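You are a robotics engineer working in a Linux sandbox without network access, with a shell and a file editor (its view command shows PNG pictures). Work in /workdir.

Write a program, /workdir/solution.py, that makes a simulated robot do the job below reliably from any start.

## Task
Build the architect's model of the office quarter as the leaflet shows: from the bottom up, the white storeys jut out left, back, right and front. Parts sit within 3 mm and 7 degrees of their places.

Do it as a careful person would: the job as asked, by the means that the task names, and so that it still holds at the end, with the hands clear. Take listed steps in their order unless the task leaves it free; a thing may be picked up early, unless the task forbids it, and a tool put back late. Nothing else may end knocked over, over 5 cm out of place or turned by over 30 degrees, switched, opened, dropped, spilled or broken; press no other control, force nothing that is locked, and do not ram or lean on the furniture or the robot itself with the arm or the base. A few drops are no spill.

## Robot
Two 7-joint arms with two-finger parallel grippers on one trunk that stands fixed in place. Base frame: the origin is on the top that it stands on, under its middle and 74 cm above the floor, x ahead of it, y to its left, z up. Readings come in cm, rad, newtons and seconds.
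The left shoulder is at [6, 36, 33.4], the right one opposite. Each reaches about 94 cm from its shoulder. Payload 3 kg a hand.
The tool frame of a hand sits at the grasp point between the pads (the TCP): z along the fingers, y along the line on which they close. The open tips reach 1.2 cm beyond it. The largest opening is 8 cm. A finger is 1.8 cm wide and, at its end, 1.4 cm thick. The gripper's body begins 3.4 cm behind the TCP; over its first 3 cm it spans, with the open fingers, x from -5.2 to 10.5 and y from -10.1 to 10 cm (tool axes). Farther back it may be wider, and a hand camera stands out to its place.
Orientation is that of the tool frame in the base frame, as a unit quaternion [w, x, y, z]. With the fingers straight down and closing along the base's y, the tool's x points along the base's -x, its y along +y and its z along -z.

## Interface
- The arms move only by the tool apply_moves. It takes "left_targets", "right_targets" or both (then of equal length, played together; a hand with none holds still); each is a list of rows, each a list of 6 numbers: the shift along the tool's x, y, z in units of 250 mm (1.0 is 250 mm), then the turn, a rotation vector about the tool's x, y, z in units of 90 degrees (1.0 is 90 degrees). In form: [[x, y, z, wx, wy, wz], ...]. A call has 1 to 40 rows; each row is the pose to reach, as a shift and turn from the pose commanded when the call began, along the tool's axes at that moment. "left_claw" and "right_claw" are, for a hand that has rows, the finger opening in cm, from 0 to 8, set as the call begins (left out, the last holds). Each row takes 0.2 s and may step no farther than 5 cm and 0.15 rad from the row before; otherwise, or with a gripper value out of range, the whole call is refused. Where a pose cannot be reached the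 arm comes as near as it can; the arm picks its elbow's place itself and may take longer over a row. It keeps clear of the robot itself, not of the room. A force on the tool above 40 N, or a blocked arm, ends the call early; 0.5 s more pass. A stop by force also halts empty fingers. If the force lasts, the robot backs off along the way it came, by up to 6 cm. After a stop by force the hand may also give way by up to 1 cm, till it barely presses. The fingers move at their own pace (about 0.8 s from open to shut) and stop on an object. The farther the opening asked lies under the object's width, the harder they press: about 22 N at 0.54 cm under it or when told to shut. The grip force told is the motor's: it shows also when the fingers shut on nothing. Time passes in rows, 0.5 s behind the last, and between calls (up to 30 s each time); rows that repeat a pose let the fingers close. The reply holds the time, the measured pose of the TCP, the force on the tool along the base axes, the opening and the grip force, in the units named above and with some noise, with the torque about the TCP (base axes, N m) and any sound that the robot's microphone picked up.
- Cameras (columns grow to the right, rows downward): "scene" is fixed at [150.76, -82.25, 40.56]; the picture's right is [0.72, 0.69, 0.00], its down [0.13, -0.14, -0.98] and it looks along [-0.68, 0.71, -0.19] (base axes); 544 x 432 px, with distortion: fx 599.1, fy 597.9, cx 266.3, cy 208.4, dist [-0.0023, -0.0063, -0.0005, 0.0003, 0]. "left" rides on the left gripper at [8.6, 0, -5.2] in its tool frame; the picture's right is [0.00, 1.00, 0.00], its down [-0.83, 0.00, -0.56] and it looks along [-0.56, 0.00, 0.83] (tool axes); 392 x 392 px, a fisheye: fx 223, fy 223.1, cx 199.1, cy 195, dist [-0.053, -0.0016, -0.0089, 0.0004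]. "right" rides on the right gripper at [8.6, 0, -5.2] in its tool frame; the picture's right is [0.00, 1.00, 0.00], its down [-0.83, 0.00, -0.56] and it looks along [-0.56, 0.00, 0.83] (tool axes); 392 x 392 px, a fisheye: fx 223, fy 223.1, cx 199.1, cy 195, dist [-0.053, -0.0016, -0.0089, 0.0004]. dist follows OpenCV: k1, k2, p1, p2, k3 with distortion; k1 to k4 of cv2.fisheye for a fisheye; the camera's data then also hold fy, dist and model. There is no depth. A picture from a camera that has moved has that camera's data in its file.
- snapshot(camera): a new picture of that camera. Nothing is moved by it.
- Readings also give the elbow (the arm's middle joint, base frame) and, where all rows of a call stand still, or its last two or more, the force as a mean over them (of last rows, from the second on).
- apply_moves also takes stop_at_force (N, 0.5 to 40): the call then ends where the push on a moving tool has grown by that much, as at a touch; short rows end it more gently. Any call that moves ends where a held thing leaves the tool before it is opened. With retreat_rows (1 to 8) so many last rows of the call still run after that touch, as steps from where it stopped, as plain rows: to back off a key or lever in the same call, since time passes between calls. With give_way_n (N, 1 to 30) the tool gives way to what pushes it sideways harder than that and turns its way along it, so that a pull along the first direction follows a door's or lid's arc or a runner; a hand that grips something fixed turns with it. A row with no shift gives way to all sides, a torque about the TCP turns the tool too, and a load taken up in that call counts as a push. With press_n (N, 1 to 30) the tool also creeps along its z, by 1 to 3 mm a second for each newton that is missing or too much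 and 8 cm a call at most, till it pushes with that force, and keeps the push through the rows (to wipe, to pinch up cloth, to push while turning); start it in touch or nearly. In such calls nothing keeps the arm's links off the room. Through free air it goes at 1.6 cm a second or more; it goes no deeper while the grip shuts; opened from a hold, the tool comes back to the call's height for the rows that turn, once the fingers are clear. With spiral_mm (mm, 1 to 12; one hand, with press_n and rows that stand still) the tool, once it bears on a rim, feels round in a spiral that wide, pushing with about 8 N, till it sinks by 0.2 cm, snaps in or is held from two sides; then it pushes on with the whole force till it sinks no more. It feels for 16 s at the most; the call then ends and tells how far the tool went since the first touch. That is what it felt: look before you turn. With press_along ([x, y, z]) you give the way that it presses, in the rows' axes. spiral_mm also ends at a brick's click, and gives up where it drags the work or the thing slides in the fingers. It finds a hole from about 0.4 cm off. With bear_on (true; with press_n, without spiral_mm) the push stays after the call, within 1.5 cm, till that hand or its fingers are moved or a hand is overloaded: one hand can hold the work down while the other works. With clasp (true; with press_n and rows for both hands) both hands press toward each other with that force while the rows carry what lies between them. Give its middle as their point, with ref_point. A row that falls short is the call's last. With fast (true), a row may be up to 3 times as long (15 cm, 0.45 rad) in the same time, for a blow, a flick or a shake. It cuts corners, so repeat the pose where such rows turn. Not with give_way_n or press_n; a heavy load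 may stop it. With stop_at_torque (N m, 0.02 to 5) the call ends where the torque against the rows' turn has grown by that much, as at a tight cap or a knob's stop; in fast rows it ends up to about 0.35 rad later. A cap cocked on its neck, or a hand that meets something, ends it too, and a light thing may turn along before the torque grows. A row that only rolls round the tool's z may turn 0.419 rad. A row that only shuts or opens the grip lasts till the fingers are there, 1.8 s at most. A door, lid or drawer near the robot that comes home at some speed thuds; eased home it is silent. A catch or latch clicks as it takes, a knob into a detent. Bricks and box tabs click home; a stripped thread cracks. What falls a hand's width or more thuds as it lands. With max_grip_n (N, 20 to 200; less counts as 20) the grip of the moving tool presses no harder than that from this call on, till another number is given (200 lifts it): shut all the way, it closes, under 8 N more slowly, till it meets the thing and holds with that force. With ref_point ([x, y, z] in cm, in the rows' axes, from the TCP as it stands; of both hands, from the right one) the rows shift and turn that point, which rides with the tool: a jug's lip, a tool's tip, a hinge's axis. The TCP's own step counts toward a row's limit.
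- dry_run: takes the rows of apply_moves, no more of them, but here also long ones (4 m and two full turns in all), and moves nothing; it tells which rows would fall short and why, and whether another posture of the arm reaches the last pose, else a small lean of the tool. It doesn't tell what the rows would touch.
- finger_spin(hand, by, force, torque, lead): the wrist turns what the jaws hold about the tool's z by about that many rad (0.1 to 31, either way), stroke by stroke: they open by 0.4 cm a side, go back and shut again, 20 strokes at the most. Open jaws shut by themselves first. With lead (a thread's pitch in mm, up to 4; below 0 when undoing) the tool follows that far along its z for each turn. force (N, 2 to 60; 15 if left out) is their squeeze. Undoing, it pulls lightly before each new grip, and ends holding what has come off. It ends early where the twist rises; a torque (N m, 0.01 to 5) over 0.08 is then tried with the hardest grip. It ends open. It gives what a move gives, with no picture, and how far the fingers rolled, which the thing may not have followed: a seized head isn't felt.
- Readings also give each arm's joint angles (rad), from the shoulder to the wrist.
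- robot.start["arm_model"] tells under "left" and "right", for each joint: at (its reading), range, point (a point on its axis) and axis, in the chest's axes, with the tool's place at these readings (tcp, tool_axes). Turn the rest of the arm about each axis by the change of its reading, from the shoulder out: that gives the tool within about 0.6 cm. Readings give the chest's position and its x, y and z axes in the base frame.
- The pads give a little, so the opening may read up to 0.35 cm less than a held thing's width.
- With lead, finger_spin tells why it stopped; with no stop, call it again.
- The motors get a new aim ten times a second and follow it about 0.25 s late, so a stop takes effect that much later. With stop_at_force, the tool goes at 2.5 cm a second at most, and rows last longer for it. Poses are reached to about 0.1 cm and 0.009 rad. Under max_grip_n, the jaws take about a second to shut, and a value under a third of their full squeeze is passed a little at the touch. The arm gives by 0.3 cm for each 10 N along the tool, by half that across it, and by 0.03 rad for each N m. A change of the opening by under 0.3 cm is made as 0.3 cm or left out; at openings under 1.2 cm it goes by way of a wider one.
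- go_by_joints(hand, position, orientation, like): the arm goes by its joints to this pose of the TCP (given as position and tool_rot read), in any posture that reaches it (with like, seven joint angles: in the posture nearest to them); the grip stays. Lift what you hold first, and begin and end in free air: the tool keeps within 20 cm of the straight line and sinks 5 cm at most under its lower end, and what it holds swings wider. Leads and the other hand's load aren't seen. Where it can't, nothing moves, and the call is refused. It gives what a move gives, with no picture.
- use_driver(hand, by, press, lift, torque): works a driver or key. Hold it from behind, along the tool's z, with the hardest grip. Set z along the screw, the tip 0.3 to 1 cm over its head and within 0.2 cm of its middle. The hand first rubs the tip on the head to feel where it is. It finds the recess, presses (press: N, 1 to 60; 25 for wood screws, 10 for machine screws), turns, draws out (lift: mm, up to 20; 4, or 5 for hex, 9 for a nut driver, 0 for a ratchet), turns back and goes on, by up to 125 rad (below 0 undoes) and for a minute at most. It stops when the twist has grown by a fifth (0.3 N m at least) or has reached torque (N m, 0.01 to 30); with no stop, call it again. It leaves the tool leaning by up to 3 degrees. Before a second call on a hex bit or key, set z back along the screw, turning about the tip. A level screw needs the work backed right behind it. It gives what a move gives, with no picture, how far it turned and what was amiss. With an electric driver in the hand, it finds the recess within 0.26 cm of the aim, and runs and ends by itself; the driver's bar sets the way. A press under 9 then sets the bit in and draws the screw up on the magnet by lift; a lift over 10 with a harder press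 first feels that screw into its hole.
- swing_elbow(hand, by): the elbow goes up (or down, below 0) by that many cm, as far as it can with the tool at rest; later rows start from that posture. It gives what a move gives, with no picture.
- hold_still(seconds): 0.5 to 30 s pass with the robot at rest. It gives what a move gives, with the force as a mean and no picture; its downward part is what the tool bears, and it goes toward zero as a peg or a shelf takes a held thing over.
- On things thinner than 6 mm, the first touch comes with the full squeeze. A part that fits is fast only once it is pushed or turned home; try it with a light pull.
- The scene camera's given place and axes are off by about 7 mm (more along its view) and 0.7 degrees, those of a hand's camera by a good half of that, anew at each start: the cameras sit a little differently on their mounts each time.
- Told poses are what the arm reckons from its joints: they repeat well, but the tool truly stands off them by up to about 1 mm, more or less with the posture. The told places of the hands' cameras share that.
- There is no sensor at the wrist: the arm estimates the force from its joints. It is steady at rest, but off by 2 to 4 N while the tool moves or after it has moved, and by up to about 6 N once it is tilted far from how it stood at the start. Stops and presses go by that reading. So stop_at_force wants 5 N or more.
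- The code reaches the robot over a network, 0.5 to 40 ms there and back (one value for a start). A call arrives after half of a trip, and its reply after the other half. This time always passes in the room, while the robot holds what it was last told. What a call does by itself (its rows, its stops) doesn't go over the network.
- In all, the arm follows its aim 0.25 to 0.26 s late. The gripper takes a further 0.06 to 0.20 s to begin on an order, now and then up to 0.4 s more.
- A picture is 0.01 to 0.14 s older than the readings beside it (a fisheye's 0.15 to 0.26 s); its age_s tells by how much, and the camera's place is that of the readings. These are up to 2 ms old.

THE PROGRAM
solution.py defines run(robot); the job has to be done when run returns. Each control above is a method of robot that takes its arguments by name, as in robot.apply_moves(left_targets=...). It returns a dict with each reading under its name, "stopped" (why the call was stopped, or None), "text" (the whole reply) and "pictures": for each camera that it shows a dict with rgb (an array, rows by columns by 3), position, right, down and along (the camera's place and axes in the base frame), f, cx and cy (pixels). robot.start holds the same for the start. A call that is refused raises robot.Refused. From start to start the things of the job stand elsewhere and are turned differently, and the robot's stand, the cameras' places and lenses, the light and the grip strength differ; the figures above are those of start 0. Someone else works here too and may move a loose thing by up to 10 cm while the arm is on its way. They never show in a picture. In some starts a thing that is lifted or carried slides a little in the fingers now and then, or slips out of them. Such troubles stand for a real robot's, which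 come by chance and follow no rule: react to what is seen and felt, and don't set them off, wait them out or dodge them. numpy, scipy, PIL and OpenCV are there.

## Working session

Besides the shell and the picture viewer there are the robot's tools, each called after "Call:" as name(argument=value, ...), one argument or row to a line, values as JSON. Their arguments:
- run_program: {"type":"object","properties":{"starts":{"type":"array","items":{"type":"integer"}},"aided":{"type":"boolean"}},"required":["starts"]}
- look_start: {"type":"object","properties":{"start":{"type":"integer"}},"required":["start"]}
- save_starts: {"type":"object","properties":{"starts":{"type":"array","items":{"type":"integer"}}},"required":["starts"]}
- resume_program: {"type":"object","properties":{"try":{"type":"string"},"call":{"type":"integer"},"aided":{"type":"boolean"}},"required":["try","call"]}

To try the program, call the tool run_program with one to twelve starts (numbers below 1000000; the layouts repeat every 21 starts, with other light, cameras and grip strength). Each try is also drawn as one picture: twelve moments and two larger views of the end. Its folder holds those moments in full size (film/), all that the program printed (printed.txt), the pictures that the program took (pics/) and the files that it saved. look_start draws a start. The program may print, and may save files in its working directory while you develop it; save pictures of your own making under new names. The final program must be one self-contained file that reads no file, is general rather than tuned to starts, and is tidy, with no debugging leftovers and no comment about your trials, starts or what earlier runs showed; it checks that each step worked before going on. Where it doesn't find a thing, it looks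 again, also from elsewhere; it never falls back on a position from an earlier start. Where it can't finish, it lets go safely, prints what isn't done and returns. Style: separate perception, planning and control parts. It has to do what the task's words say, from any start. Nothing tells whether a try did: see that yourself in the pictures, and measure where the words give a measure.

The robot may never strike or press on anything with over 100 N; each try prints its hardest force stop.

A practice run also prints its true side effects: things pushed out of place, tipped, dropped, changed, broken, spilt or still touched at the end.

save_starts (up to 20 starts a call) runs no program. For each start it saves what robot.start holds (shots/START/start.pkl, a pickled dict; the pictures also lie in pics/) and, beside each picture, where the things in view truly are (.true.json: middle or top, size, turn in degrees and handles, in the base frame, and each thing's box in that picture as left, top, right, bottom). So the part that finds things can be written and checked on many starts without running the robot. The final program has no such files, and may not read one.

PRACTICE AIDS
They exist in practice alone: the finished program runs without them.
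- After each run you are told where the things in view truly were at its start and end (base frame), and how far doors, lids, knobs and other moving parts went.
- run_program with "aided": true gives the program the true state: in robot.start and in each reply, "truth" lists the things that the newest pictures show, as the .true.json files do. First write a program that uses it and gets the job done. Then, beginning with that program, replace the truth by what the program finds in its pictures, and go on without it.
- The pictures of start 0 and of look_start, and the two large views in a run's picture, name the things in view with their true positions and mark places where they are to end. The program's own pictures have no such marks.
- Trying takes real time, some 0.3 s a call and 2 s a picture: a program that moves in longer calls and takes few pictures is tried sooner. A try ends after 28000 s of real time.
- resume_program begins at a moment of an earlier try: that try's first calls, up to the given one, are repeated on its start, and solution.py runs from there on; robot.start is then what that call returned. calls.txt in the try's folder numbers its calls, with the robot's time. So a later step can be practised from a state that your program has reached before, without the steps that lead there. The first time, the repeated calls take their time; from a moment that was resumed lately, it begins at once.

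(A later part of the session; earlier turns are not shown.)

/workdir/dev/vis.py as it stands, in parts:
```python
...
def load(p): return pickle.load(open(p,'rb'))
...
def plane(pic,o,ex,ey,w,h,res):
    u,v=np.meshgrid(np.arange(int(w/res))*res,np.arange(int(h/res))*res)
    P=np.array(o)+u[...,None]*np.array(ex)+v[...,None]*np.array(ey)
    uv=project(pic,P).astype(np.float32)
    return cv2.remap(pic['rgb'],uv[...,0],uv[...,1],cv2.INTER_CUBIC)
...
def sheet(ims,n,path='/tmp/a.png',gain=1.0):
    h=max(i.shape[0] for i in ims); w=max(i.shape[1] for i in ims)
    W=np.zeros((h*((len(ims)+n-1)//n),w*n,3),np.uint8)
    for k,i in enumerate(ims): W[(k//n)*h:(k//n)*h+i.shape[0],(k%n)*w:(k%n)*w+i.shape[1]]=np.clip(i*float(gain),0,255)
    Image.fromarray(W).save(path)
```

```bash
cd /workdir && cat dev/build.sh dev/base.py dev/data.py dev/t_parts.py dev/t_find.py dev/vis.py; cat solution.py | head -80; cat layouts.txt | head -60
```

```text
#!/bin/bash
cd /workdir; cat src/[1-9]_*.py > dev/core.py
import numpy as np, pickle, time
from scipy.spatial.transform import Rotation as Rot
def qR(q): return Rot.from_quat([q[1],q[2],q[3],q[0]]).as_matrix()
def Rq(R):
    q=Rot.from_matrix(R).as_quat(); return [q[3],q[0],q[1],q[2]]
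DOWN=np.diag([-1.,1,-1])
def Rz(a): return Rot.from_euler('z',a,degrees=True).as_matrix()
def Ry(a): return Rot.from_euler('y',a,degrees=True).as_matrix()
def Rx(a): return Rot.from_euler('x',a,degrees=True).as_matrix()
class Bot:
    def __init__(s,robot):
        s.r=robot; s.last=robot.start; s.n=0
    def pose(s,h): return np.array(s.last[h+'_position'],float), qR(s.last[h+'_tool_rot'])
    def move(s,h,p,R=None,step=4.5,**kw):
        while True:
            p0,R0=s.pose(h)
            if R is None: R=R0
            d=R0.T@(np.array(p,float)-p0); w=Rot.from_matrix(R0.T@R).as_rotvec()
            n=int(max(1,np.ceil(np.linalg.norm(d)/step),np.ceil(np.linalg.norm(w)/0.14)))
            rows=[list(map(float,np.r_[d/25*(i+1)/n,w/(np.pi/2)*(i+1)/n])) for i in range(n)]
            s.last=s.r.apply_moves(**{h+'_targets':rows[:40]},**kw)
            if n<=40 or s.last['stopped']: return s.last
    def snap(s,c,name=None):
        r=s.r.snapshot(camera=c)
        pic=r['pictures'][c]
        d=dict(pic=pic,truth=r.get('truth'),state={k:v for k,v in s.last.items() if k not in('pictures','truth','arm_model')})
        pickle.dump(d,open(f'{name or "s%03d"%s.n}.pkl','wb')); s.n+=1
        return r
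def lookR(cam,target,upish):
    a=np.array(target,float)-cam; a/=np.linalg.norm(a)
    r=np.cross(upish,a); r/=np.linalg.norm(r); d=np.cross(a,r)
    C=np.array([[0,1,0],[-.8264,0,-.5631],[-.5631,0,.8264]]).T
    return np.c_[r,d,a]@C.T
import sys,glob,os,time,pickle,numpy as np
sys.path.insert(0,'/workdir/dev')
from core import *
import vis
from base import qR
np.set_printoptions(precision=3,suppress=True,linewidth=170)
def mkview(f,cams,mode='tool'):
    d=vis.load(f); st=d['state']; p=d['pic']
    h=min(('left','right'),key=lambda h:abs(np.linalg.norm(p['position']-st[h+'_position'])-10.05))
    tool=pose(st[h+'_position'],qR(st[h+'_tool_rot']))
    v=View(p,cams[h],tool,st[h+'_opening']); v.name=os.path.basename(f)[:-4]; v.hand=h; v.truth=d.get('truth'); v.pic=p
    return v
def overlay(view,items,k=3,box=None,gain=1.2,solids=()):
    im=np.clip(vis.up(view.pic['rgb'],k)*gain,0,255).astype(np.uint8)
    for shape,frame in items:
        m=match_edges(shape,frame,view,solids,2)
        if m is None: continue
        for p,c,o,w in zip(view.project(m.points),m.clarity,m.offsets,m.weights):
            col=(0,255,0) if c>.3 and abs(o)<.7 else (255,255,0) if c>.3 else (255,0,0)
            cv2.circle(im,tuple(np.round(((p+.5)*k-.5)*4).astype(int)),5 if w>.4 else 2,col,-1,cv2.LINE_AA,2)
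    if box is not None:
        c=view.project(np.array([box[0]]))[0]; r=box[1]
        x0,y0=(np.clip(c-r,0,392-2*r)*k).astype(int); im=im[y0:y0+2*r*k,x0:x0+2*r*k]
    return im
def survey(s,run='008'):
    cams={'left':Camera(),'right':Camera()}
    D=f'/workdir/runs/{run}_start{s}/'
    V=[mkview(f,cams) for f in sorted(glob.glob(D+'*_cal*.pkl'))+sorted(glob.glob(D+'*_over.pkl'))+sorted(glob.glob(D+'*_grid*.pkl'))]
    T={}
    for v in V:
        for t in v.truth: T[(t['name'],tuple(t['centre']))]=t
    T=list(T.values())
    t=[t for t in T if t['name']=='site plinth'][0]
    P=pose(t['centre'][:2]+[.9],turn(EZ,t['yaw']))
    P,tot,m=calibrate(P,V[:10]+[v for v in V if v.name[-5:] in('grid0','grid1')],[])
    return V,T,P,cams
def edge_report(shape,obs,minn=8):
    G={}
    for fr,v,sol in obs:
        m=match_edges(shape,fr,v,sol,3)
        if m is None: continue
        loc=transform(inverse(fr),m.points); g=m.gradients@fr[:3,:3]
        for p,gg,o,c,w in zip(loc,g,m.offsets,m.clarity,m.weights):
            if c<.3 or w<.25 or not len(shape.edge_points): continue
            d=np.linalg.norm(shape.edge_points-p,axis=1); i=d.argmin()
            if d[i]>1e-4: continue
            t=shape.edge_tangents[i]
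            if abs(t).max()<.9999 or abs(unit(shape.edge_across[i,0])).max()<.9999: continue
            ax=np.argmax(abs(t)); key=('xyz'[ax],)+tuple(np.delete(p,ax).round(2))+(list(PAINTS)[shape.edge_paints[i,0]],)
            G.setdefault(key,[]).append(np.r_[np.delete(gg,ax),o])
    for k,r in sorted(G.items()):
        r=np.array(r)
        if len(r)<minn: continue
        w=np.ones(len(r))
        for _ in range(5):
            x=np.linalg.solve((r[:,:2].T*w)@r[:,:2]+np.eye(2)*100,(r[:,:2].T*w)@r[:,2]); w=1/(1+((r[:,2]-r[:,:2]@x)/.4)**2)
        print('  along',k[0],'at',float(k[1]),float(k[2]),k[3],'n',len(r),'corr',x)
from data import *
NAMES={'lobby block':LOBBY,'jutting storey':STOREY,'roof garden':GARDEN,'tower top':TOP,'spire':SPIRE,'wing floor':WING,'solar roof':ROOF,'round hall':HALL,'dome':DOME,'footbridge':BRIDGE,'model tree':TREE}
def white(V,P):
    g=PLINTH.spot_points[PLINTH.spot_paints==0]
    for cam in set(v.camera for v in V):
        s=[]
        for v in V:
            if v.camera is cam:
                p=transform(P,g); ok=v.sees(p)
                s+=list(v.sample(v.raw_tones,v.project(p)[None])[0][ok])
        cam.white=np.median(s,0)
def fit_truth(s):
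    V,T,P,cams=survey(s); white(V,P)
    items=[]
    for t in T:
        if t['name'] in NAMES and t['tilt']==0:
            sh=NAMES[t['name']]; R=turn(EZ,t['yaw']); c=np.array(t['centre']); z=t['foot_top_z'][0]
            f=pose(c-R@sh.centre,R); f[2,3]=z
            items.append([sh,f])
    out=[]
    for i,(sh,f) in enumerate(items):
        sol=[x.placed(g) for j,(o,g) in enumerate(items) if j!=i for x in o.solids]+[x.placed(P) for x in PLINTH.solids]
        c=transform(f,sh.centre)
        vs=sorted([v for v in V if v.sees(c[None])[0]],key=lambda v:np.linalg.norm(v.eye-c))[:8]
        r=fit(sh,f,vs,sol,belief((.2,.2,.03),(.2,.2,3)),(3,2,2))
        out.append((sh,f,r,vs,sol))
    return V,P,out
if __name__=='__main__':
    OBS={};TON={}
    for s in (0,7,8,10,15,16):
        V,P,out=fit_truth(s)
        print(s,' '.join('%s %.2f/%.2f(%.2f)'%(sh.name[:4],r.edges,r.colour,np.linalg.norm(twist_between(f,r.frame,sh.centre)[:3])) for sh,f,r,vs,sol in out))
        for sh,f,r,vs,sol in out:
            for v in vs:
                OBS.setdefault(sh,[]).append((r.frame,v,sol))
                eye=transform(inverse(r.frame),v.eye)
                facing=np.sum(sh.spot_normals*unit(eye-sh.spot_points),1)>.4
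                facing&=~np.any([x.hides(eye,sh.spot_points) for x in sh.solids],axis=0)
                p=transform(r.frame,sh.spot_points); facing&=v.sees(p,sol)
                t=v.tones(v.project(p)[None])[0]
                for k,up,tt in zip(sh.spot_paints[facing],sh.spot_normals[facing,2]>.5,t[facing]): TON.setdefault((list(PAINTS)[k],bool(up)),[]).append(np.r_[s,tt])
    for k,r in sorted(TON.items()):
        r=np.array(r); print(k,len(r),np.median(r[:,1:],0),'sd',r[:,1:].std(0),'per start',' '.join('%.2f,%.2f'%tuple(np.median(r[r[:,0]==s,2:],0)) for s in np.unique(r[:,0])))
    for sh,obs in OBS.items():
        print(sh.name); edge_report(sh,obs,40)
from data import *
import core
from t_parts import white,NAMES
KIT=[(WING,2),(ROOF,1),(DOME,1),(BRIDGE,1),(TOP,1),(GARDEN,1),(TREE,4),(LOBBY,1),(HALL,1),(STOREY,4),(SPIRE,1)]
B0={0:(53.5,12.35,90),7:(53.5,12.35,90),8:(48.6,18,90),10:(53.5,13,90),15:(54.0,10.5,93.5),16:(52.8,15,90)}
L0={0:(33.78,20.9,94.6),7:(29.5,7.45,91.3),8:(29.9,6.5,88.6),10:(28.9,7.7,86.7),15:(30.1,8.1,93.4),16:(30.3,5.8,79.6)}
core.DEBUG=len(sys.argv)>2
for s in eval(sys.argv[1]):
    V,T,P,cams=survey(s); white(V,P); b=B0[s]
    B=pose((b[0],b[1],0),turn(EZ,b[2]))
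    sol=[x.placed(P) for x in PLINTH.solids]+[x.placed(B) for x in BOARD.solids]
    l=L0[s]; sol.append(Solid(np.r_[transform(pose((l[0],l[1],.68),turn(EZ,l[2])@turn(EX,-30)),LEAFLET.corners),transform(pose((l[0],l[1],.68),turn(EZ,l[2])@turn(EX,-30)),LEAFLET.corners)*[1,1,0]]))
    t0=time.time()
    pts=transform(B,np.array(list(itertools.product(np.arange(-48,48,.75),np.arange(-24,26,.75),np.arange(.9,5,.9)))))
    S=Search(V,pts); print(s,'%.1f'%(time.time()-t0)); items=[]
    for sh,n in KIT:
        core.SURE=.7 if sh is SPIRE else .44; core.DEBUG=sh is SPIRE or len(sys.argv)>2
        t0=time.time(); R=S.find(sh,n,sol); line=''
        for r in R:
            c=transform(r.frame,sh.centre); tt=min([t for t in T if NAMES.get(t['name']) is sh],key=lambda t:np.linalg.norm(c-t['centre']),default=None)
            tilt=degrees_between(r.frame[:3,2],EZ); yaw=np.degrees(np.arctan2(r.frame[1,0],r.frame[0,0]))
            line+=' | %.2f t%.0f'%(r.score,tilt)
            if tt and (sh is not TREE or np.linalg.norm(c-tt['centre'])<1.5): line+=' (%d) d%.2f y%.0f'%(tt['tilt'],np.linalg.norm(c-tt['centre']),(yaw-tt['yaw']+180/(sh.symmetry or 1e9))%(360/(sh.symmetry or 1e9))-180/(sh.symmetry or 1e9))
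            sol+=[x.placed(r.frame) for x in sh.solids]; items.append((sh,r.frame))
        print('  %-12s %.1fs %d/%d'%(sh.name,time.time()-t0,len(R),n),line)
    pickle.dump([(sh.name,f) for sh,f in items],open(f'/tmp/found{s}.pkl','wb'))
import numpy as np, pickle, cv2, glob, json
from PIL import Image
def load(p): return pickle.load(open(p,'rb'))
def project(pic,P):
    P=np.asarray(P,float); d=P-pic['position']
    x=d@pic['right']; y=d@pic['down']; z=d@pic['along']; k=pic['dist']
    if pic['model']=='fisheye':
        r=np.hypot(x,y)+1e-12; t=np.arctan2(r,z); t2=t*t
        td=t*(1+t2*(k[0]+t2*(k[1]+t2*(k[2]+t2*k[3]))))
        u,v=td*x/r,td*y/r
    else:
        a,b=x/z,y/z; r2=a*a+b*b; s=1+r2*(k[0]+r2*(k[1]+r2*k[4]))
        u=a*s+2*k[2]*a*b+k[3]*(r2+2*a*a); v=b*s+k[2]*(r2+2*b*b)+2*k[3]*a*b
    return np.stack([pic['cx']+pic['f']*u,pic['cy']+pic['fy']*v],-1)
def ray(pic,uv):
    uv=np.asarray(uv,float); a=(uv[...,0]-pic['cx'])/pic['f']; b=(uv[...,1]-pic['cy'])/pic['fy']; k=pic['dist']
    if pic['model']=='fisheye':
        td=np.hypot(a,b)+1e-12; t=td.copy()
        for _ in range(10):
            t2=t*t; t=td/(1+t2*(k[0]+t2*(k[1]+t2*(k[2]+t2*k[3]))))
        x,y,z=np.sin(t)*a/td,np.sin(t)*b/td,np.cos(t)
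    else:
        x,y,z=a,b,np.ones_like(a)
    d=x[...,None]*pic['right']+y[...,None]*pic['down']+z[...,None]*pic['along']
    return d/np.linalg.norm(d,axis=-1,keepdims=True)
def onz(pic,uv,z):
    d=ray(pic,uv); return pic['position']+d*((z-pic['position'][2])/d[...,2])[...,None]
def tri(obs):
    A=np.zeros((3,3));b=np.zeros(3)
    for pic,uv in obs:
        d=ray(pic,np.array([uv]))[0]; M=np.eye(3)-np.outer(d,d); A+=M;b+=M@pic['position']
    return np.linalg.solve(A,b)
def plane(pic,o,ex,ey,w,h,res):
    u,v=np.meshgrid(np.arange(int(w/res))*res,np.arange(int(h/res))*res)
    P=np.array(o)+u[...,None]*np.array(ex)+v[...,None]*np.array(ey)
    uv=project(pic,P).astype(np.float32)
    return cv2.remap(pic['rgb'],uv[...,0],uv[...,1],cv2.INTER_CUBIC)
def up(im,k): return cv2.resize(im,None,fx=k,fy=k,interpolation=cv2.INTER_CUBIC)
def sheet(ims,n,path='/tmp/a.png',gain=1.0):
    h=max(i.shape[0] for i in ims); w=max(i.shape[1] for i in ims)
    W=np.zeros((h*((len(ims)+n-1)//n),w*n,3),np.uint8)
    for k,i in enumerate(ims): W[(k//n)*h:(k//n)*h+i.shape[0],(k%n)*w:(k%n)*w+i.shape[1]]=np.clip(i*float(gain),0,255)
    Image.fromarray(W).save(path)
import numpy as np, pickle, time
from scipy.spatial.transform import Rotation as Rot
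def qR(q): return Rot.from_quat([q[1],q[2],q[3],q[0]]).as_matrix()
def Rq(R):
    q=Rot.from_matrix(R).as_quat(); return [q[3],q[0],q[1],q[2]]
DOWN=np.diag([-1.,1,-1])
def Rz(a): return Rot.from_euler('z',a,degrees=True).as_matrix()
def Ry(a): return Rot.from_euler('y',a,degrees=True).as_matrix()
def Rx(a): return Rot.from_euler('x',a,degrees=True).as_matrix()
class Bot:
    def __init__(s,robot):
        s.r=robot; s.last=robot.start; s.n=0
    def pose(s,h): return np.array(s.last[h+'_position'],float), qR(s.last[h+'_tool_rot'])
    def move(s,h,p,R=None,step=4.5,**kw):
        while True:
            p0,R0=s.pose(h)
            if R is None: R=R0
            d=R0.T@(np.array(p,float)-p0); w=Rot.from_matrix(R0.T@R).as_rotvec()
            n=int(max(1,np.ceil(np.linalg.norm(d)/step),np.ceil(np.linalg.norm(w)/0.14)))
            rows=[list(map(float,np.r_[d/25*(i+1)/n,w/(np.pi/2)*(i+1)/n])) for i in range(n)]
            s.last=s.r.apply_moves(**{h+'_targets':rows[:40]},**kw)
            if n<=40 or s.last['stopped']: return s.last
    def snap(s,c,name=None):
        r=s.r.snapshot(camera=c)
        pic=r['pictures'][c]
        d=dict(pic=pic,truth=r.get('truth'),state={k:v for k,v in s.last.items() if k not in('pictures','truth','arm_model')})
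        pickle.dump(d,open(f'{name or "s%03d"%s.n}.pkl','wb')); s.n+=1
        return r
def lookR(cam,target,upish):
    a=np.array(target,float)-cam; a/=np.linalg.norm(a)
    r=np.cross(upish,a); r/=np.linalg.norm(r); d=np.cross(a,r)
    C=np.array([[0,1,0],[-.8264,0,-.5631],[-.5631,0,.8264]]).T
    return np.c_[r,d,a]@C.T
def run(robot):
    b=Bot(robot); t0=time.time()
    PARK={'left':[30,52,40],'right':[30,-42,38]}
    def view(h,cam,yaw,tilt,name):
        R=Rz(yaw)@Ry(tilt)@DOWN
        p=np.array(cam,float)-R@[8.6,0,-5.2]
        R0=b.pose(h)[1]; y0=np.degrees(np.arctan2(-R0[0,1],R0[1,1]))
        if abs(yaw-y0)>100: b.move(h,(p+b.pose(h)[0])/2,Rz((yaw+y0)/2)@Ry(tilt)@DOWN)
        r=b.move(h,p,R); b.last=robot.hold_still(seconds=.5)
        if r['stopped'] or np.linalg.norm(p-r[h+'_position'])>.3: print(name,r['stopped'],r[h+'_position'])
        b.snap(h,name)
    b.move('right',[45,-40,36]); b.move('right',PARK['right'])
    for h,s in (('left',1),('right',-1)):
        if s<0: b.move(h,[50,-25,38])
        view(h,[50,12+s*10,42],0,22,h+'_over')
        for k,(yaw,dx,dy,tilt) in enumerate(((0,-5,0,10),(-90,0,6,10),(-170,8,0,10),(80,0,-6,10))):
            if k==3: b.move(h,[52,12,24],Rz(-s*90)@DOWN); b.move(h,[52,12,24],DOWN)
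            view(h,[49+dx,12+dy*s,24],yaw*s,tilt,h+'_cal%d'%k)
        k=0
        for j,y in enumerate((12,28,44) if s>0 else (-4,-20)):
            for x in (40,54,68)[::1 if j%2==0 else -1]:
                view(h,[x,y,23],0,22,h+'_grid%d'%k); k+=1
        b.move(h,[50,s*42,36],DOWN); b.move(h,PARK[h])
    print(time.time()-t0)
=== start 0 [50.94, 41.8, 28.14] [69.44, -36.03, 28.09] [150.76 -82.25  40.56] 599.1
   site plinth [49.0, 12.8, 2.2] [24.0, 19.0, 2.5] 90.0 0 [0.9, 3.4] 
   lobby block [65.9, -5.8, 2.4] [5.6, 5.6, 2.9] 25.0 0 [0.9, 3.8] 
   jutting storey [65.5, -18.4, 2.5] [7.6, 5.0, 3.1] 90.0 0 [0.9, 4.0] 
   jutting storey [57.3, -16.1, 2.5] [7.6, 5.0, 3.1] -7.0 0 [0.9, 4.0] 
   jutting storey [57.0, -7.1, 2.5] [7.6, 5.0, 3.1] 90.0 0 [0.9, 4.0] 
   jutting storey [49.2, -18.4, 2.5] [7.6, 5.0, 3.1] 93.0 0 [0.9, 4.0] 
   roof garden [48.7, -7.2, 2.1] [5.0, 5.0, 2.3] 82.0 0 [0.9, 3.2] 
   tower top [36.8, -15.0, 1.9] [3.4, 3.4, 2.4] -68.0 21 [0.0, 3.8] 
   spire [69.9, 3.8, 2.8] [1.4, 1.4, 5.6] -36.0 0 [0.0, 5.6] 
   wing floor [67.2, 45.2, 2.3] [9.0, 4.4, 2.7] -16.0 0 [0.9, 3.6] 
   wing floor [57.0, 47.2, 2.3] [9.0, 4.4, 2.7] 115.0 0 [0.9, 3.6] 
   solar roof [49.0, 43.3, 1.7] [9.0, 4.4, 1.5] 95.0 0 [0.9, 2.4] 
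   round hall [65.8, 33.5, 2.4] [5.0, 5.0, 2.9] 160.0 0 [0.9, 3.8] 
   dome [57.1, 30.5, 2.4] [5.0, 5.0, 3.0] 161.0 0 [0.9, 3.9] 
   footbridge [42.2, 39.7, 2.6] [7.2, 2.0, 3.3] 76.0 0 [0.9, 4.2] 
   model tree [55.5, -24.6, 2.5] [2.3, 2.3, 5.0] -163.0 0 [0.0, 5.0] 
=== start 1 [48.95, 32.87, 25.85] [69.41, -35.98, 25.81] [ 178.45 -239.     73.91] 599.1
   site plinth [49.0, 12.8, 2.2] [24.0, 19.0, 2.5] 90.0 0 [0.9, 3.4] 
   lobby block [64.4, -4.2, 2.4] [5.6, 5.6, 2.9] 91.0 0 [0.9, 3.8] 
   jutting storey [67.1, -18.4, 2.5] [7.6, 5.0, 3.1] -136.0 0 [0.9, 4.0] 
   jutting storey [57.5, -18.5, 2.5] [7.6, 5.0, 3.1] -90.0 0 [0.9, 4.0] 
   jutting storey [57.0, -7.1, 2.5] [7.6, 5.0, 3.1] 90.0 0 [0.9, 4.0] 
   jutting storey [48.7, -16.5, 2.5] [7.6, 5.0, 3.1] -158.0 0 [0.9, 4.0] 
   roof garden [47.0, -8.3, 2.1] [5.0, 5.0, 2.3] -107.0 0 [0.9, 3.2] 
   tower top [33.6, -15.7, 1.2] [3.4, 3.4, 2.4] 158.0 0 [0.0, 2.4] 
   spire [60.9, 4.8, 3.7] [1.4, 1.4, 5.6] 81.0 0 [0.9, 6.5] 
   wing floor [65.7, 45.8, 2.3] [9.0, 4.4, 2.7] -99.0 0 [0.9, 3.6] 
   wing floor [57.3, 43.3, 2.3] [9.0, 4.4, 2.7] 86.0 0 [0.9, 3.6] 
   solar roof [48.1, 47.5, 1.7] [9.0, 4.4, 1.5] 63.0 0 [0.9, 2.4] 
   round hall [65.0, 32.3, 2.4] [5.0, 5.0, 2.9] 90.0 0 [0.9, 3.8] 
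   dome [70.9, 10.3, 2.1] [5.0, 5.0, 3.0] -72.0 15 [-0.2, 4.3] 
   footbridge [40.9, 31.6, 2.6] [7.2, 2.0, 3.3] 33.0 0 [0.9, 4.2] 
   model tree [61.6, 8.5, 2.1] [2.3, 2.3, 5.0] 133.0 90 [0.9, 3.2] 
=== start 2 [50.81, 39.81, 31.22] [54.97, -8.89, 31.72] [ 91.91 -61.05  42.18] 481.7
   site plinth [48.7, 13.2, 2.2] [24.0, 19.0, 2.5] 91.0 0 [0.9, 3.4] 
   lobby block [65.4, -6.5, 2.4] [5.6, 5.6, 2.9] 96.0 0 [0.9, 3.8] 
   jutting storey [65.8, -17.7, 2.5] [7.6, 5.0, 3.1] 91.0 0 [0.9, 4.0] 
   jutting storey [57.8, -17.9, 2.5] [7.6, 5.0, 3.1] -89.0 0 [0.9, 4.0] 
   jutting storey [57.1, -6.5, 2.5] [7.6, 5.0, 3.1] 91.0 0 [0.9, 4.0] 
   jutting storey [49.5, -18.0, 2.5] [7.6, 5.0, 3.1] 94.0 0 [0.9, 4.0] 
   roof garden [48.8, -6.8, 2.1] [5.0, 5.0, 2.3] 83.0 0 [0.9, 3.2] 
   tower top [40.2, -9.1, 2.1] [3.4, 3.4, 2.4] 62.0 0 [0.9, 3.3] 
   spire [60.8, 15.9, 3.7] [1.4, 1.4, 5.6] -178.0 0 [0.9, 6.5] 
   wing floor [69.0, 50.8, 2.1] [9.0, 4.4, 2.7] 84.0 11 [0.0, 4.1] 
   wing floor [56.4, 43.9, 2.3] [9.0, 4.4, 2.7] 87.0 0 [0.9, 3.6] 
   solar roof [48.1, 43.7, 1.7] [9.0, 4.4, 1.5] 96.0 0 [0.9, 2.4] 
   round hall [68.1, 34.1, 2.4] [5.0, 5.0, 2.9] -91.0 0 [0.9, 3.8] 
   dome [54.3, 30.3, 2.4] [5.0, 5.0, 3.0] -38.0 0 [0.9, 3.9] 
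   footbridge [38.8, 40.2, 2.6] [7.2, 2.0, 3.3] 128.0 0 [0.9, 4.2] 
   model tree [62.2, 2.8, 2.3] [2.3, 2.3, 5.0] -77.0 101 [0.7, 3.9] 
=== start 3 [46.08, 27.91, 32.0] [64.5, -13.75, 35.39] [143.02 -71.95  55.06] 599.1
   site plinth [49.4, 12.7, 2.2] [24.0, 19.0, 2.5] 90.0 0 [0.9, 3.4] 
   lobby block [65.8, -7.2, 2.4] [5.6, 5.6, 2.9] 95.0 0 [0.9, 3.8] 
   jutting storey [66.0, -18.4, 2.5] [7.6, 5.0, 3.1] 90.0 0 [0.9, 4.0] 
   jutting storey [58.0, -18.5, 2.5] [7.6, 5.0, 3.1] -90.0 0 [0.9, 4.0] 
   jutting storey [57.5, -7.1, 2.5] [7.6, 5.0, 3.1] 90.0 0 [0.9, 4.0] 
   jutting storey [49.8, -18.5, 2.5] [7.6, 5.0, 3.1] 93.0 0 [0.9, 4.0] 
   roof garden [49.9, -5.3, 2.1] [5.0, 5.0, 2.3] -17.0 0 [0.9, 3.2] 
   tower top [39.7, -4.5, 2.1] [3.4, 3.4, 2.4] -157.0 0 [0.9, 3.3] 
```

View /workdir/start0/pics/000_scene.png

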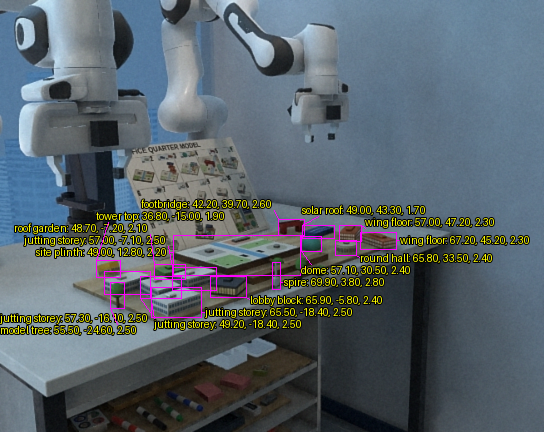

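View /workdir/start0/pics/000_left.png

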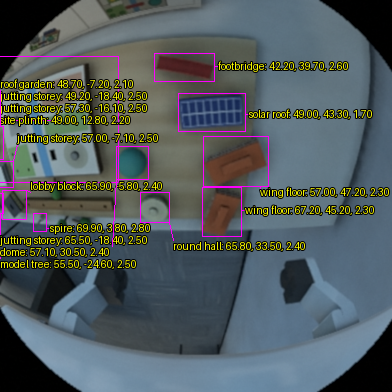

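```bash
cd /workdir && ls runs/ runs/008_start0 && cat > /tmp/o.py <<'E'
import sys; sys.path.insert(0,'/workdir/dev')
import vis,numpy as np
ims=[]
for s in (0,7,8,10,15,16):
    p=vis.load(f'/workdir/runs/008_start{s}/left_over.pkl')['pic']
    q=vis.load(f'/workdir/runs/008_start{s}/right_over.pkl')['pic']
    a=vis.plane(p,(25,-32,1.5),(0,1,0),(1,0,0),92,54,.125); b=vis.plane(q,(25,-32,1.5),(0,1,0),(1,0,0),92,54,.125)
    a[:,:352]=b[:,:352]; ims.append(a)
vis.sheet(ims,2,gain=1.3)
E
python /tmp/o.py; awk '/===/{print $1,$2,$3} /spire|tree/{print}' layouts.txt
```

```text
runs/:
002_start1
003_start0
005_start0
006_start19
007_start39
008_start0
008_start10
008_start15
008_start16
008_start7
008_start8

runs/008_start0:
calls.txt
film
film.png
left_cal0.pkl
left_cal1.pkl
left_cal2.pkl
left_cal3.pkl
left_grid0.pkl
left_grid1.pkl
left_grid2.pkl
left_grid3.pkl
left_grid4.pkl
left_grid5.pkl
left_grid6.pkl
left_grid7.pkl
left_grid8.pkl
left_over.pkl
pics
printed.txt
right_cal0.pkl
right_cal1.pkl
right_cal2.pkl
right_cal3.pkl
right_grid0.pkl
right_grid1.pkl
right_grid2.pkl
right_grid3.pkl
right_grid4.pkl
right_grid5.pkl
right_over.pkl
solution.py
=== start 0
   spire [69.9, 3.8, 2.8] [1.4, 1.4, 5.6] -36.0 0 [0.0, 5.6] 
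   model tree [55.5, -24.6, 2.5] [2.3, 2.3, 5.0] -163.0 0 [0.0, 5.0] 
=== start 1
   spire [60.9, 4.8, 3.7] [1.4, 1.4, 5.6] 81.0 0 [0.9, 6.5] 
   model tree [61.6, 8.5, 2.1] [2.3, 2.3, 5.0] 133.0 90 [0.9, 3.2] 
=== start 2
   spire [60.8, 15.9, 3.7] [1.4, 1.4, 5.6] -178.0 0 [0.9, 6.5] 
   model tree [62.2, 2.8, 2.3] [2.3, 2.3, 5.0] -77.0 101 [0.7, 3.9] 
=== start 3
   spire [68.4, 22.1, 3.7] [1.4, 1.4, 5.6] 168.0 0 [0.9, 6.5] 
   model tree [64.6, -1.1, 2.0] [2.3, 2.3, 5.0] 54.0 90 [0.6, 3.4] 
=== start 4
   spire [67.1, 13.3, 3.7] [1.4, 1.4, 5.6] -156.0 0 [0.9, 6.5] 
   model tree [67.1, 8.2, 2.0] [2.3, 2.3, 5.0] 169.0 90 [0.6, 3.4] 
=== start 5
   spire [69.6, 22.1, 2.8] [1.4, 1.4, 5.6] -43.0 0 [0.0, 5.6] 
   model tree [67.4, -1.9, 2.0] [2.3, 2.3, 5.0] 102.0 90 [0.6, 3.4] 
=== start 6
   spire [63.2, 13.6, 3.7] [1.4, 1.4, 5.6] 176.0 0 [0.9, 6.5] 
   model tree [70.4, 17.8, 2.5] [2.3, 2.3, 5.0] 82.0 0 [0.0, 5.0] 
=== start 7
   spire [71.9, 7.3, 0.6] [1.4, 1.4, 5.6] -103.0 104 [-1.0, 2.2] 
   model tree [68.0, 17.3, 2.3] [2.3, 2.3, 5.0] 132.0 101 [0.2, 4.4] 
=== start 8
   spire [60.6, 48.6, 3.7] [1.4, 1.4, 5.6] 169.0 0 [0.9, 6.5] 
   model tree [57.0, 12.5, 2.1] [2.3, 2.3, 5.0] 173.0 90 [0.9, 3.2] 
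=== start 9
   spire [63.0, 5.7, 3.7] [1.4, 1.4, 5.6] 40.0 0 [0.9, 6.5] 
   model tree [73.7, -0.9, 1.1] [2.3, 2.3, 5.0] 90.0 90 [-0.3, 2.5] 
=== start 10
   spire [61.1, 2.7, 2.2] [1.4, 1.4, 5.6] 55.0 69 [0.3, 4.1] 
   model tree [68.2, -0.4, 2.0] [2.3, 2.3, 5.0] 131.0 90 [0.6, 3.4] 
=== start 11
   spire [70.2, 11.0, 2.8] [1.4, 1.4, 5.6] -16.0 0 [0.0, 5.6] 
   model tree [62.4, 6.1, 2.0] [2.3, 2.3, 5.0] -140.0 90 [0.6, 3.4] 
=== start 12
   spire [57.5, 35.2, 3.7] [1.4, 1.4, 5.6] 148.0 0 [0.9, 6.5] 
   model tree [61.3, 5.0, 2.2] [2.3, 2.3, 5.0] -99.0 98 [0.5, 4.0] 
=== start 13
   spire [62.7, 11.2, 3.7] [1.4, 1.4, 5.6] 165.0 0 [0.9, 6.5] 
   model tree [68.7, 1.6, 2.0] [2.3, 2.3, 5.0] -6.0 90 [0.6, 3.4] 
=== start 14
   spire [73.3, 23.1, 0.7] [1.4, 1.4, 5.6] 90.0 90 [-0.1, 1.5] 
   model tree [68.2, 0.5, 2.0] [2.3, 2.3, 5.0] 33.0 90 [0.6, 3.4] 
=== start 15
   spire [74.1, 21.7, 0.7] [1.4, 1.4, 5.6] 92.0 90 [-0.3, 1.6] 
   model tree [68.2, -2.5, 2.1] [2.3, 2.3, 5.0] 166.0 90 [0.9, 3.2] 
=== start 16
   spire [60.1, 13.2, 2.1] [1.4, 1.4, 5.6] -107.0 72 [0.3, 3.9] 
   model tree [62.3, 4.1, 2.3] [2.3, 2.3, 5.0] -134.0 101 [0.4, 4.2] 
=== start 17
   spire [48.1, 29.7, 3.7] [1.4, 1.4, 5.6] 38.0 0 [0.9, 6.5] 
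   model tree [68.2, -0.8, 2.1] [2.3, 2.3, 5.0] -16.0 90 [0.9, 3.2] 
=== start 18
   spire [69.4, 10.7, 3.7] [1.4, 1.4, 5.6] -131.0 0 [0.9, 6.5] 
   model tree [70.5, 6.6, 2.5] [2.3, 2.3, 5.0] 174.0 0 [0.0, 5.0] 
=== start 19
   spire [68.3, 11.5, 3.7] [1.4, 1.4, 5.6] -86.0 0 [0.9, 6.5] 
   model tree [69.2, 3.4, 2.0] [2.3, 2.3, 5.0] -69.0 90 [0.6, 3.4] 
```

View /tmp/a.png

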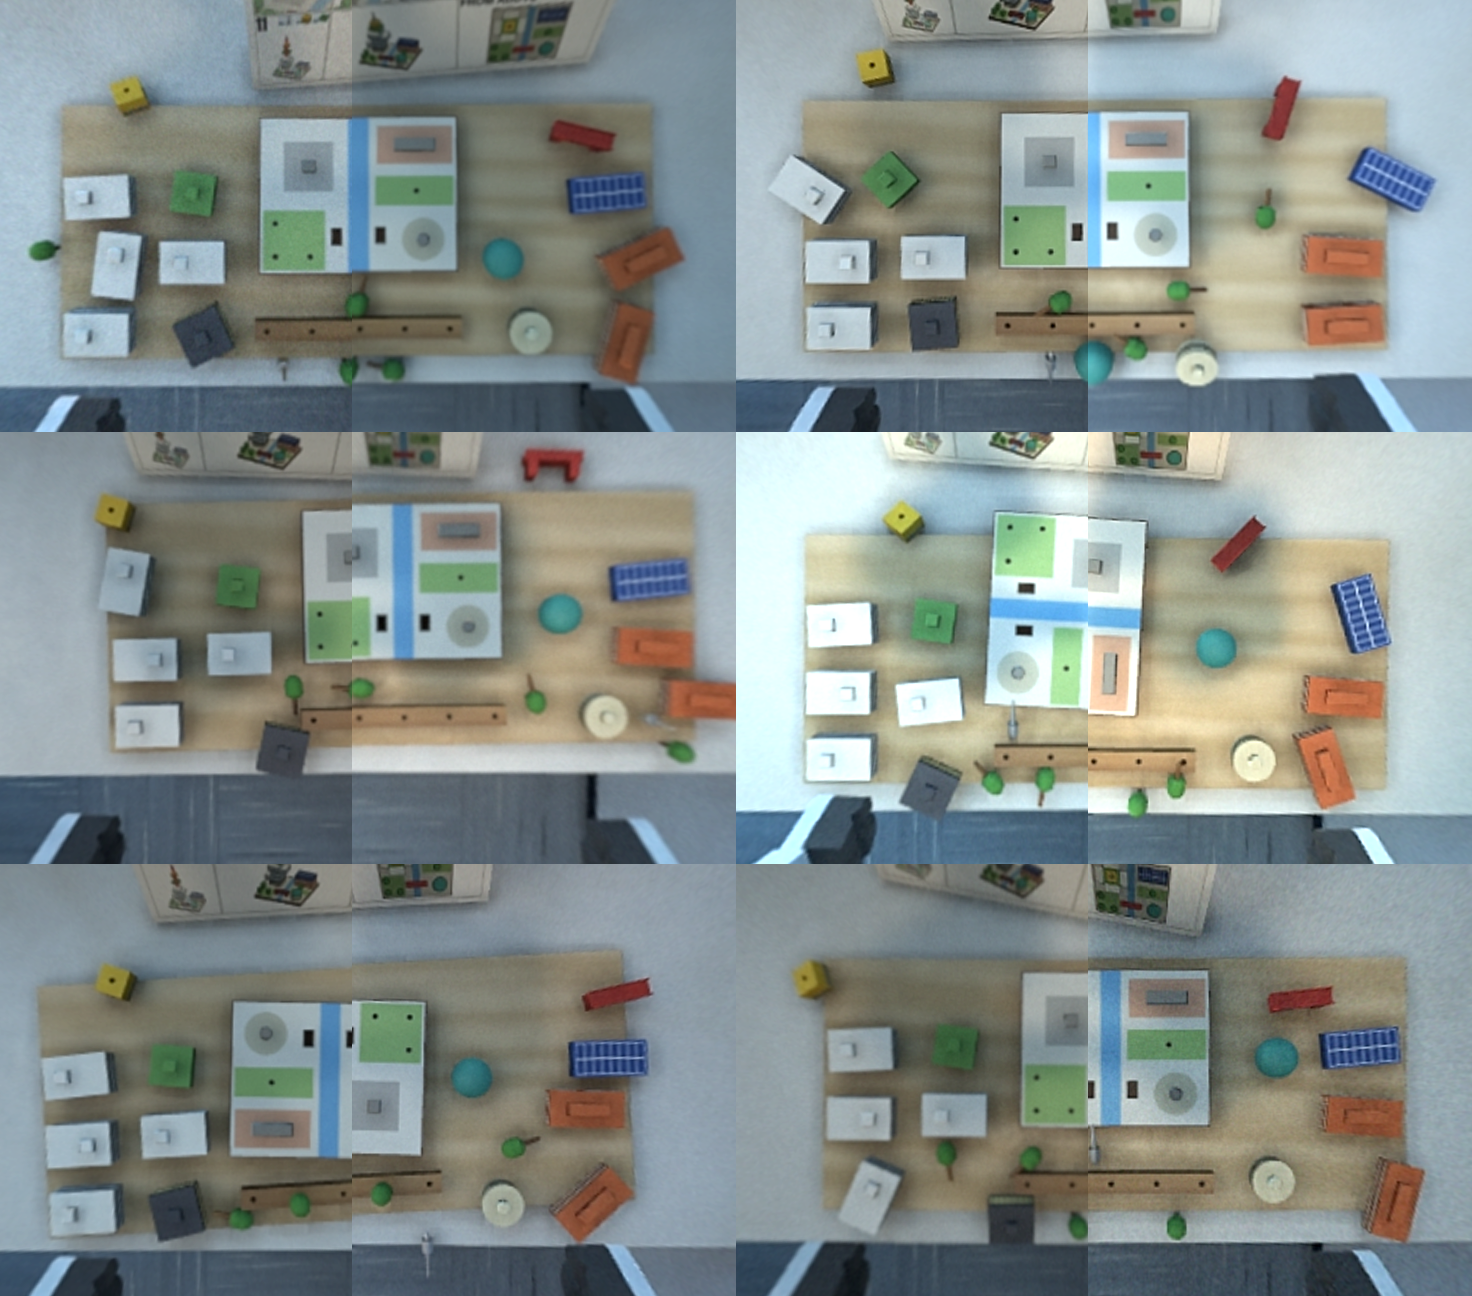

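```bash
cd /workdir && cat > /tmp/o.py <<'E'
import pickle,numpy as np,glob
np.set_printoptions(precision=3,suppress=True,linewidth=150)
s=pickle.load(open('shots/0/start.pkl','rb'))
print([k for k in s])
for h in ('left','right'):
    for k,v in s['arm_model'][h].items(): print(h,k,np.array(v).round(3).tolist())
for f in sorted(glob.glob('runs/008_start0/*.pkl')):
    st=pickle.load(open(f,'rb'))['state']; h=f.split('/')[-1].split('_')[0]
    print(f.split('/')[-1][:-4],np.array(st[h+'_position']),np.array(st[h+'_joint angles']),np.array(st[h+'_elbow']))
E
python /tmp/o.py; head -12 runs/008_start0/calls.txt
```

```text
['stopped', 'text', 'time_s', 'left_position', 'left_tool_rot', 'left_ft_force', 'left_moment', 'left_opening', 'left_grasp_force', 'left_joint angles', 'left_elbow', 'right_position', 'right_tool_rot', 'right_ft_force', 'right_moment', 'right_opening', 'right_grasp_force', 'right_joint angles', 'right_elbow', 'chest position', 'chest axes', 'pictures', 'arm_model']
left at [-0.14, -0.219, 0.011, 2.455, 0.003, 0.905, -0.131]
left range [[-2.862, 2.862], [-1.728, 1.728], [-2.862, 2.862], [0.105, 3.037], [-2.862, 2.862], [-0.576, 3.124], [-3.648, 2.077]]
left point [[6.0, 36.0, 0.0], [6.0, 36.0, 0.0], [-0.79, 35.05, 30.85], [7.2, 36.07, 32.64], [42.2, 40.64, 15.43], [42.2, 40.64, 15.43], [50.94, 41.79, 4.73]]
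left axis [[0.0, 0.0, -1.0], [-0.139, 0.99, 0.0], [0.215, 0.03, -0.976], [-0.128, 0.992, 0.002], [-0.78, -0.102, 0.617], [-0.13, 0.992, -0.0], [-0.001, 0.0, 1.0]]
1 1.8 s apply_moves
2 3.1 s apply_moves
3 4.7 s apply_moves
4 5.7 s hold_still
5 5.7 s snapshot
6 7.3 s apply_moves
7 8.3 s hold_still
8 8.3 s snapshot
9 11.2 s apply_moves
10 12.2 s hold_still
11 12.2 s snapshot
12 14.7 s apply_movesTraceback (most recent call last):
  File "/tmp/o.py", line 6, in <module>
    for k,v in s['arm_model'][h].items(): print(h,k,np.array(v).round(3).tolist())
                                                    ~~~~~~~~~~~~~~~~~^^^
numpy._core._exceptions._UFuncOutputCastingError: Cannot cast ufunc 'multiply' output from dtype('float64') to dtype('bool') with casting rule 'same_kind'
```

```bash
cd /workdir && sed -i 's/np.array(v).round(3).tolist()/v/' /tmp/o.py && python /tmp/o.py | cut -c1-330
```

```text
['stopped', 'text', 'time_s', 'left_position', 'left_tool_rot', 'left_ft_force', 'left_moment', 'left_opening', 'left_grasp_force', 'left_joint angles', 'left_elbow', 'right_position', 'right_tool_rot', 'right_ft_force', 'right_moment', 'right_opening', 'right_grasp_force', 'right_joint angles', 'right_elbow', 'chest position', 
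left at [-0.13963, -0.21869, 0.01134, 2.45481, 0.00349, 0.90478, -0.13107]
left range [[-2.86234, 2.86234], [-1.72788, 1.72788], [-2.86234, 2.86234], [0.10472, 3.03687], [-2.86234, 2.86234], [-0.57596, 3.12414], [-3.64774, 2.07694]]
left point [[6.0, 36.0, 0.0], [6.0, 36.0, 0.0], [-0.79, 35.05, 30.85], [7.2, 36.07, 32.64], [42.2, 40.64, 15.43], [42.2, 40.64, 15.43], [50.94, 41.79, 4.73]]
left axis [[0.0, 0.0, -1.0], [-0.1392, 0.9903, 0.0], [0.2148, 0.0302, -0.9762], [-0.1283, 0.9917, 0.0025], [-0.78, -0.1024, 0.6173], [-0.1304, 0.9915, -0.0003], [-0.0007, 0.0002, 1.0]]
left slides [False, False, False, False, False, False, False]
left tcp [50.94, 41.79, -5.27]
left tool_axes [[-1.0, 0.0003, -0.0007], [0.0003, 1.0, -0.0002], [0.0007, -0.0002, -1.0]]
right at [-0.00314, 0.30404, 0.00314, 1.79629, -0.00192, 1.04074, 0.00105]
right range [[-2.86234, 2.86234], [-1.72788, 1.72788], [-2.86234, 2.86234], [0.10472, 3.03687], [-2.86234, 2.86234], [-0.57596, 3.12414], [-3.64774, 2.07694]]
right point [[6.0, -36.0, 0.0], [6.0, -36.0, 0.0], [15.46, -36.03, 30.15], [23.33, -36.03, 27.68], [60.64, -36.02, 15.4], [60.64, -36.02, 15.4], [69.44, -36.02, 4.71]]
right axis [[0.0, 0.0, 1.0], [0.0031, 1.0, 0.0], [0.2994, -0.0009, 0.9541], [0.0, 1.0, 0.001], [0.863, 0.0005, -0.5052], [-0.001, 1.0, -0.0007], [0.0004, -0.0007, -1.0]]
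right slides [False, False, False, False, False, False, False]
right tcp [69.45, -36.02, -5.29]
right tool_axes [[-1.0, 0.0, -0.0004], [0.0, 1.0, -0.0007], [0.0004, -0.0007, -1.0]]
left_cal0 [51.52 12.   17.38] [0.178 0.216 0.29  2.213 0.023 0.885 0.456] [19.92 31.09 62.58]
left_cal1 [48.94 10.44 17.34] [ 0.155  0.159  0.417  2.314 -0.298  0.799 -0.78 ] [17.81 30.8  63.42]
left_cal2 [49.62 10.67 17.42] [ 0.028  0.099  0.497  2.461 -0.353  0.482 -2.142] [16.22 31.78 64.11]
left_cal3 [50.34 13.38 17.43] [0.106 0.098 0.335 2.426 0.255 0.593 1.623] [16.5  32.19 64.1 ]
left_grid0 [46.01 11.98 14.98] [-0.003  0.251  0.492  2.257  0.07   1.002  0.45 ] [20.91 32.21 62.2 ]
left_grid1 [60.01 12.07 14.92] [ 0.037  0.583  0.393  1.737 -0.065  1.211  0.442] [29.59 32.01 55.6 ]
left_grid2 [74.03 11.94 14.96] [ 0.187  1.154  0.298  0.691 -0.14   1.682  0.375] [37.11 27.6  38.99]
left_grid3 [74.08 28.02 14.86] [-0.051  0.922  0.255  1.11  -0.148  1.517  0.176] [36.11 35.4  46.22]
left_grid4 [60.   27.97 14.92] [-0.175  0.463  0.333  1.908 -0.098  1.175  0.211] [27.2  37.02 58.2 ]
left_grid5 [46.   27.95 14.93] [-0.206  0.108  0.375  2.428  0.038  0.993  0.152] [17.41 35.31 64.  ]
left_grid6 [46.09 43.91 15.  ] [-0.365  0.103  0.194  2.424 -0.103  0.998 -0.099] [17.11 38.59 64.02]
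left_grid7 [59.99 44.18 15.  ] [-0.346  0.452  0.229  1.902 -0.155  1.187 -0.028] [26.39 41.4  58.31]
left_grid8 [74.03 43.93 14.95] [-0.227  0.901  0.197  1.129 -0.183  1.503 -0.031] [35.41 41.12 46.7 ]
left_over [56.04 21.99 33.98] [0.04  0.143 0.209 1.827 0.065 1.545 0.239] [18.4  33.81 63.51]
right_cal0 [51.52 11.99 17.41] [ 0.469  0.614  0.374  1.632 -0.096  1.052  0.846] [ 26.5  -22.21  54.8 ]
right_cal1 [49.01 13.58 17.39] [ 0.415  0.656  0.572  1.623 -0.496  1.143 -0.407] [ 26.9  -21.89  54.2 ]
right_cal2 [49.59 13.36 17.38] [ 0.208  0.63   0.757  1.812 -0.756  0.897 -1.627] [ 27.81 -25.6   55.41]
right_cal3 [50.33 10.48 17.37] [0.653 0.435 0.143 1.936 0.122 0.681 2.077] [ 21.71 -22.49  58.61]
right_grid0 [46.09 -3.98 15.02] [0.271 0.346 0.349 2.101 0.122 1.037 0.534] [ 22.61 -28.49  60.5 ]
right_grid1 [59.99 -4.02 14.95] [0.271 0.665 0.265 1.567 0.019 1.267 0.504] [ 30.3  -26.99  53.31]
right_grid2 [71.67 -3.96 15.02] [ 0.339  1.206  0.209  0.585 -0.035  1.703  0.452] [ 35.99 -23.59  37.19]
right_grid3 [ 74.19 -19.84  14.88] [ 0.119  0.986  0.166  0.979 -0.047  1.56   0.244] [ 36.49 -31.02  44.11]
right_grid4 [ 60.01 -20.14  14.93] [0.073 0.489 0.202 1.845 0.007 1.189 0.264] [ 27.8  -32.72  57.5 ]
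right_grid5 [ 46.01 -19.96  14.87] [0.082 0.154 0.255 2.363 0.105 0.991 0.265] [ 18.51 -32.91  63.38]
right_over [56.02  1.99 34.15] [0.278 0.489 0.4   1.374 0.049 1.614 0.66 ] [ 25.78 -27.02  57.69]
```

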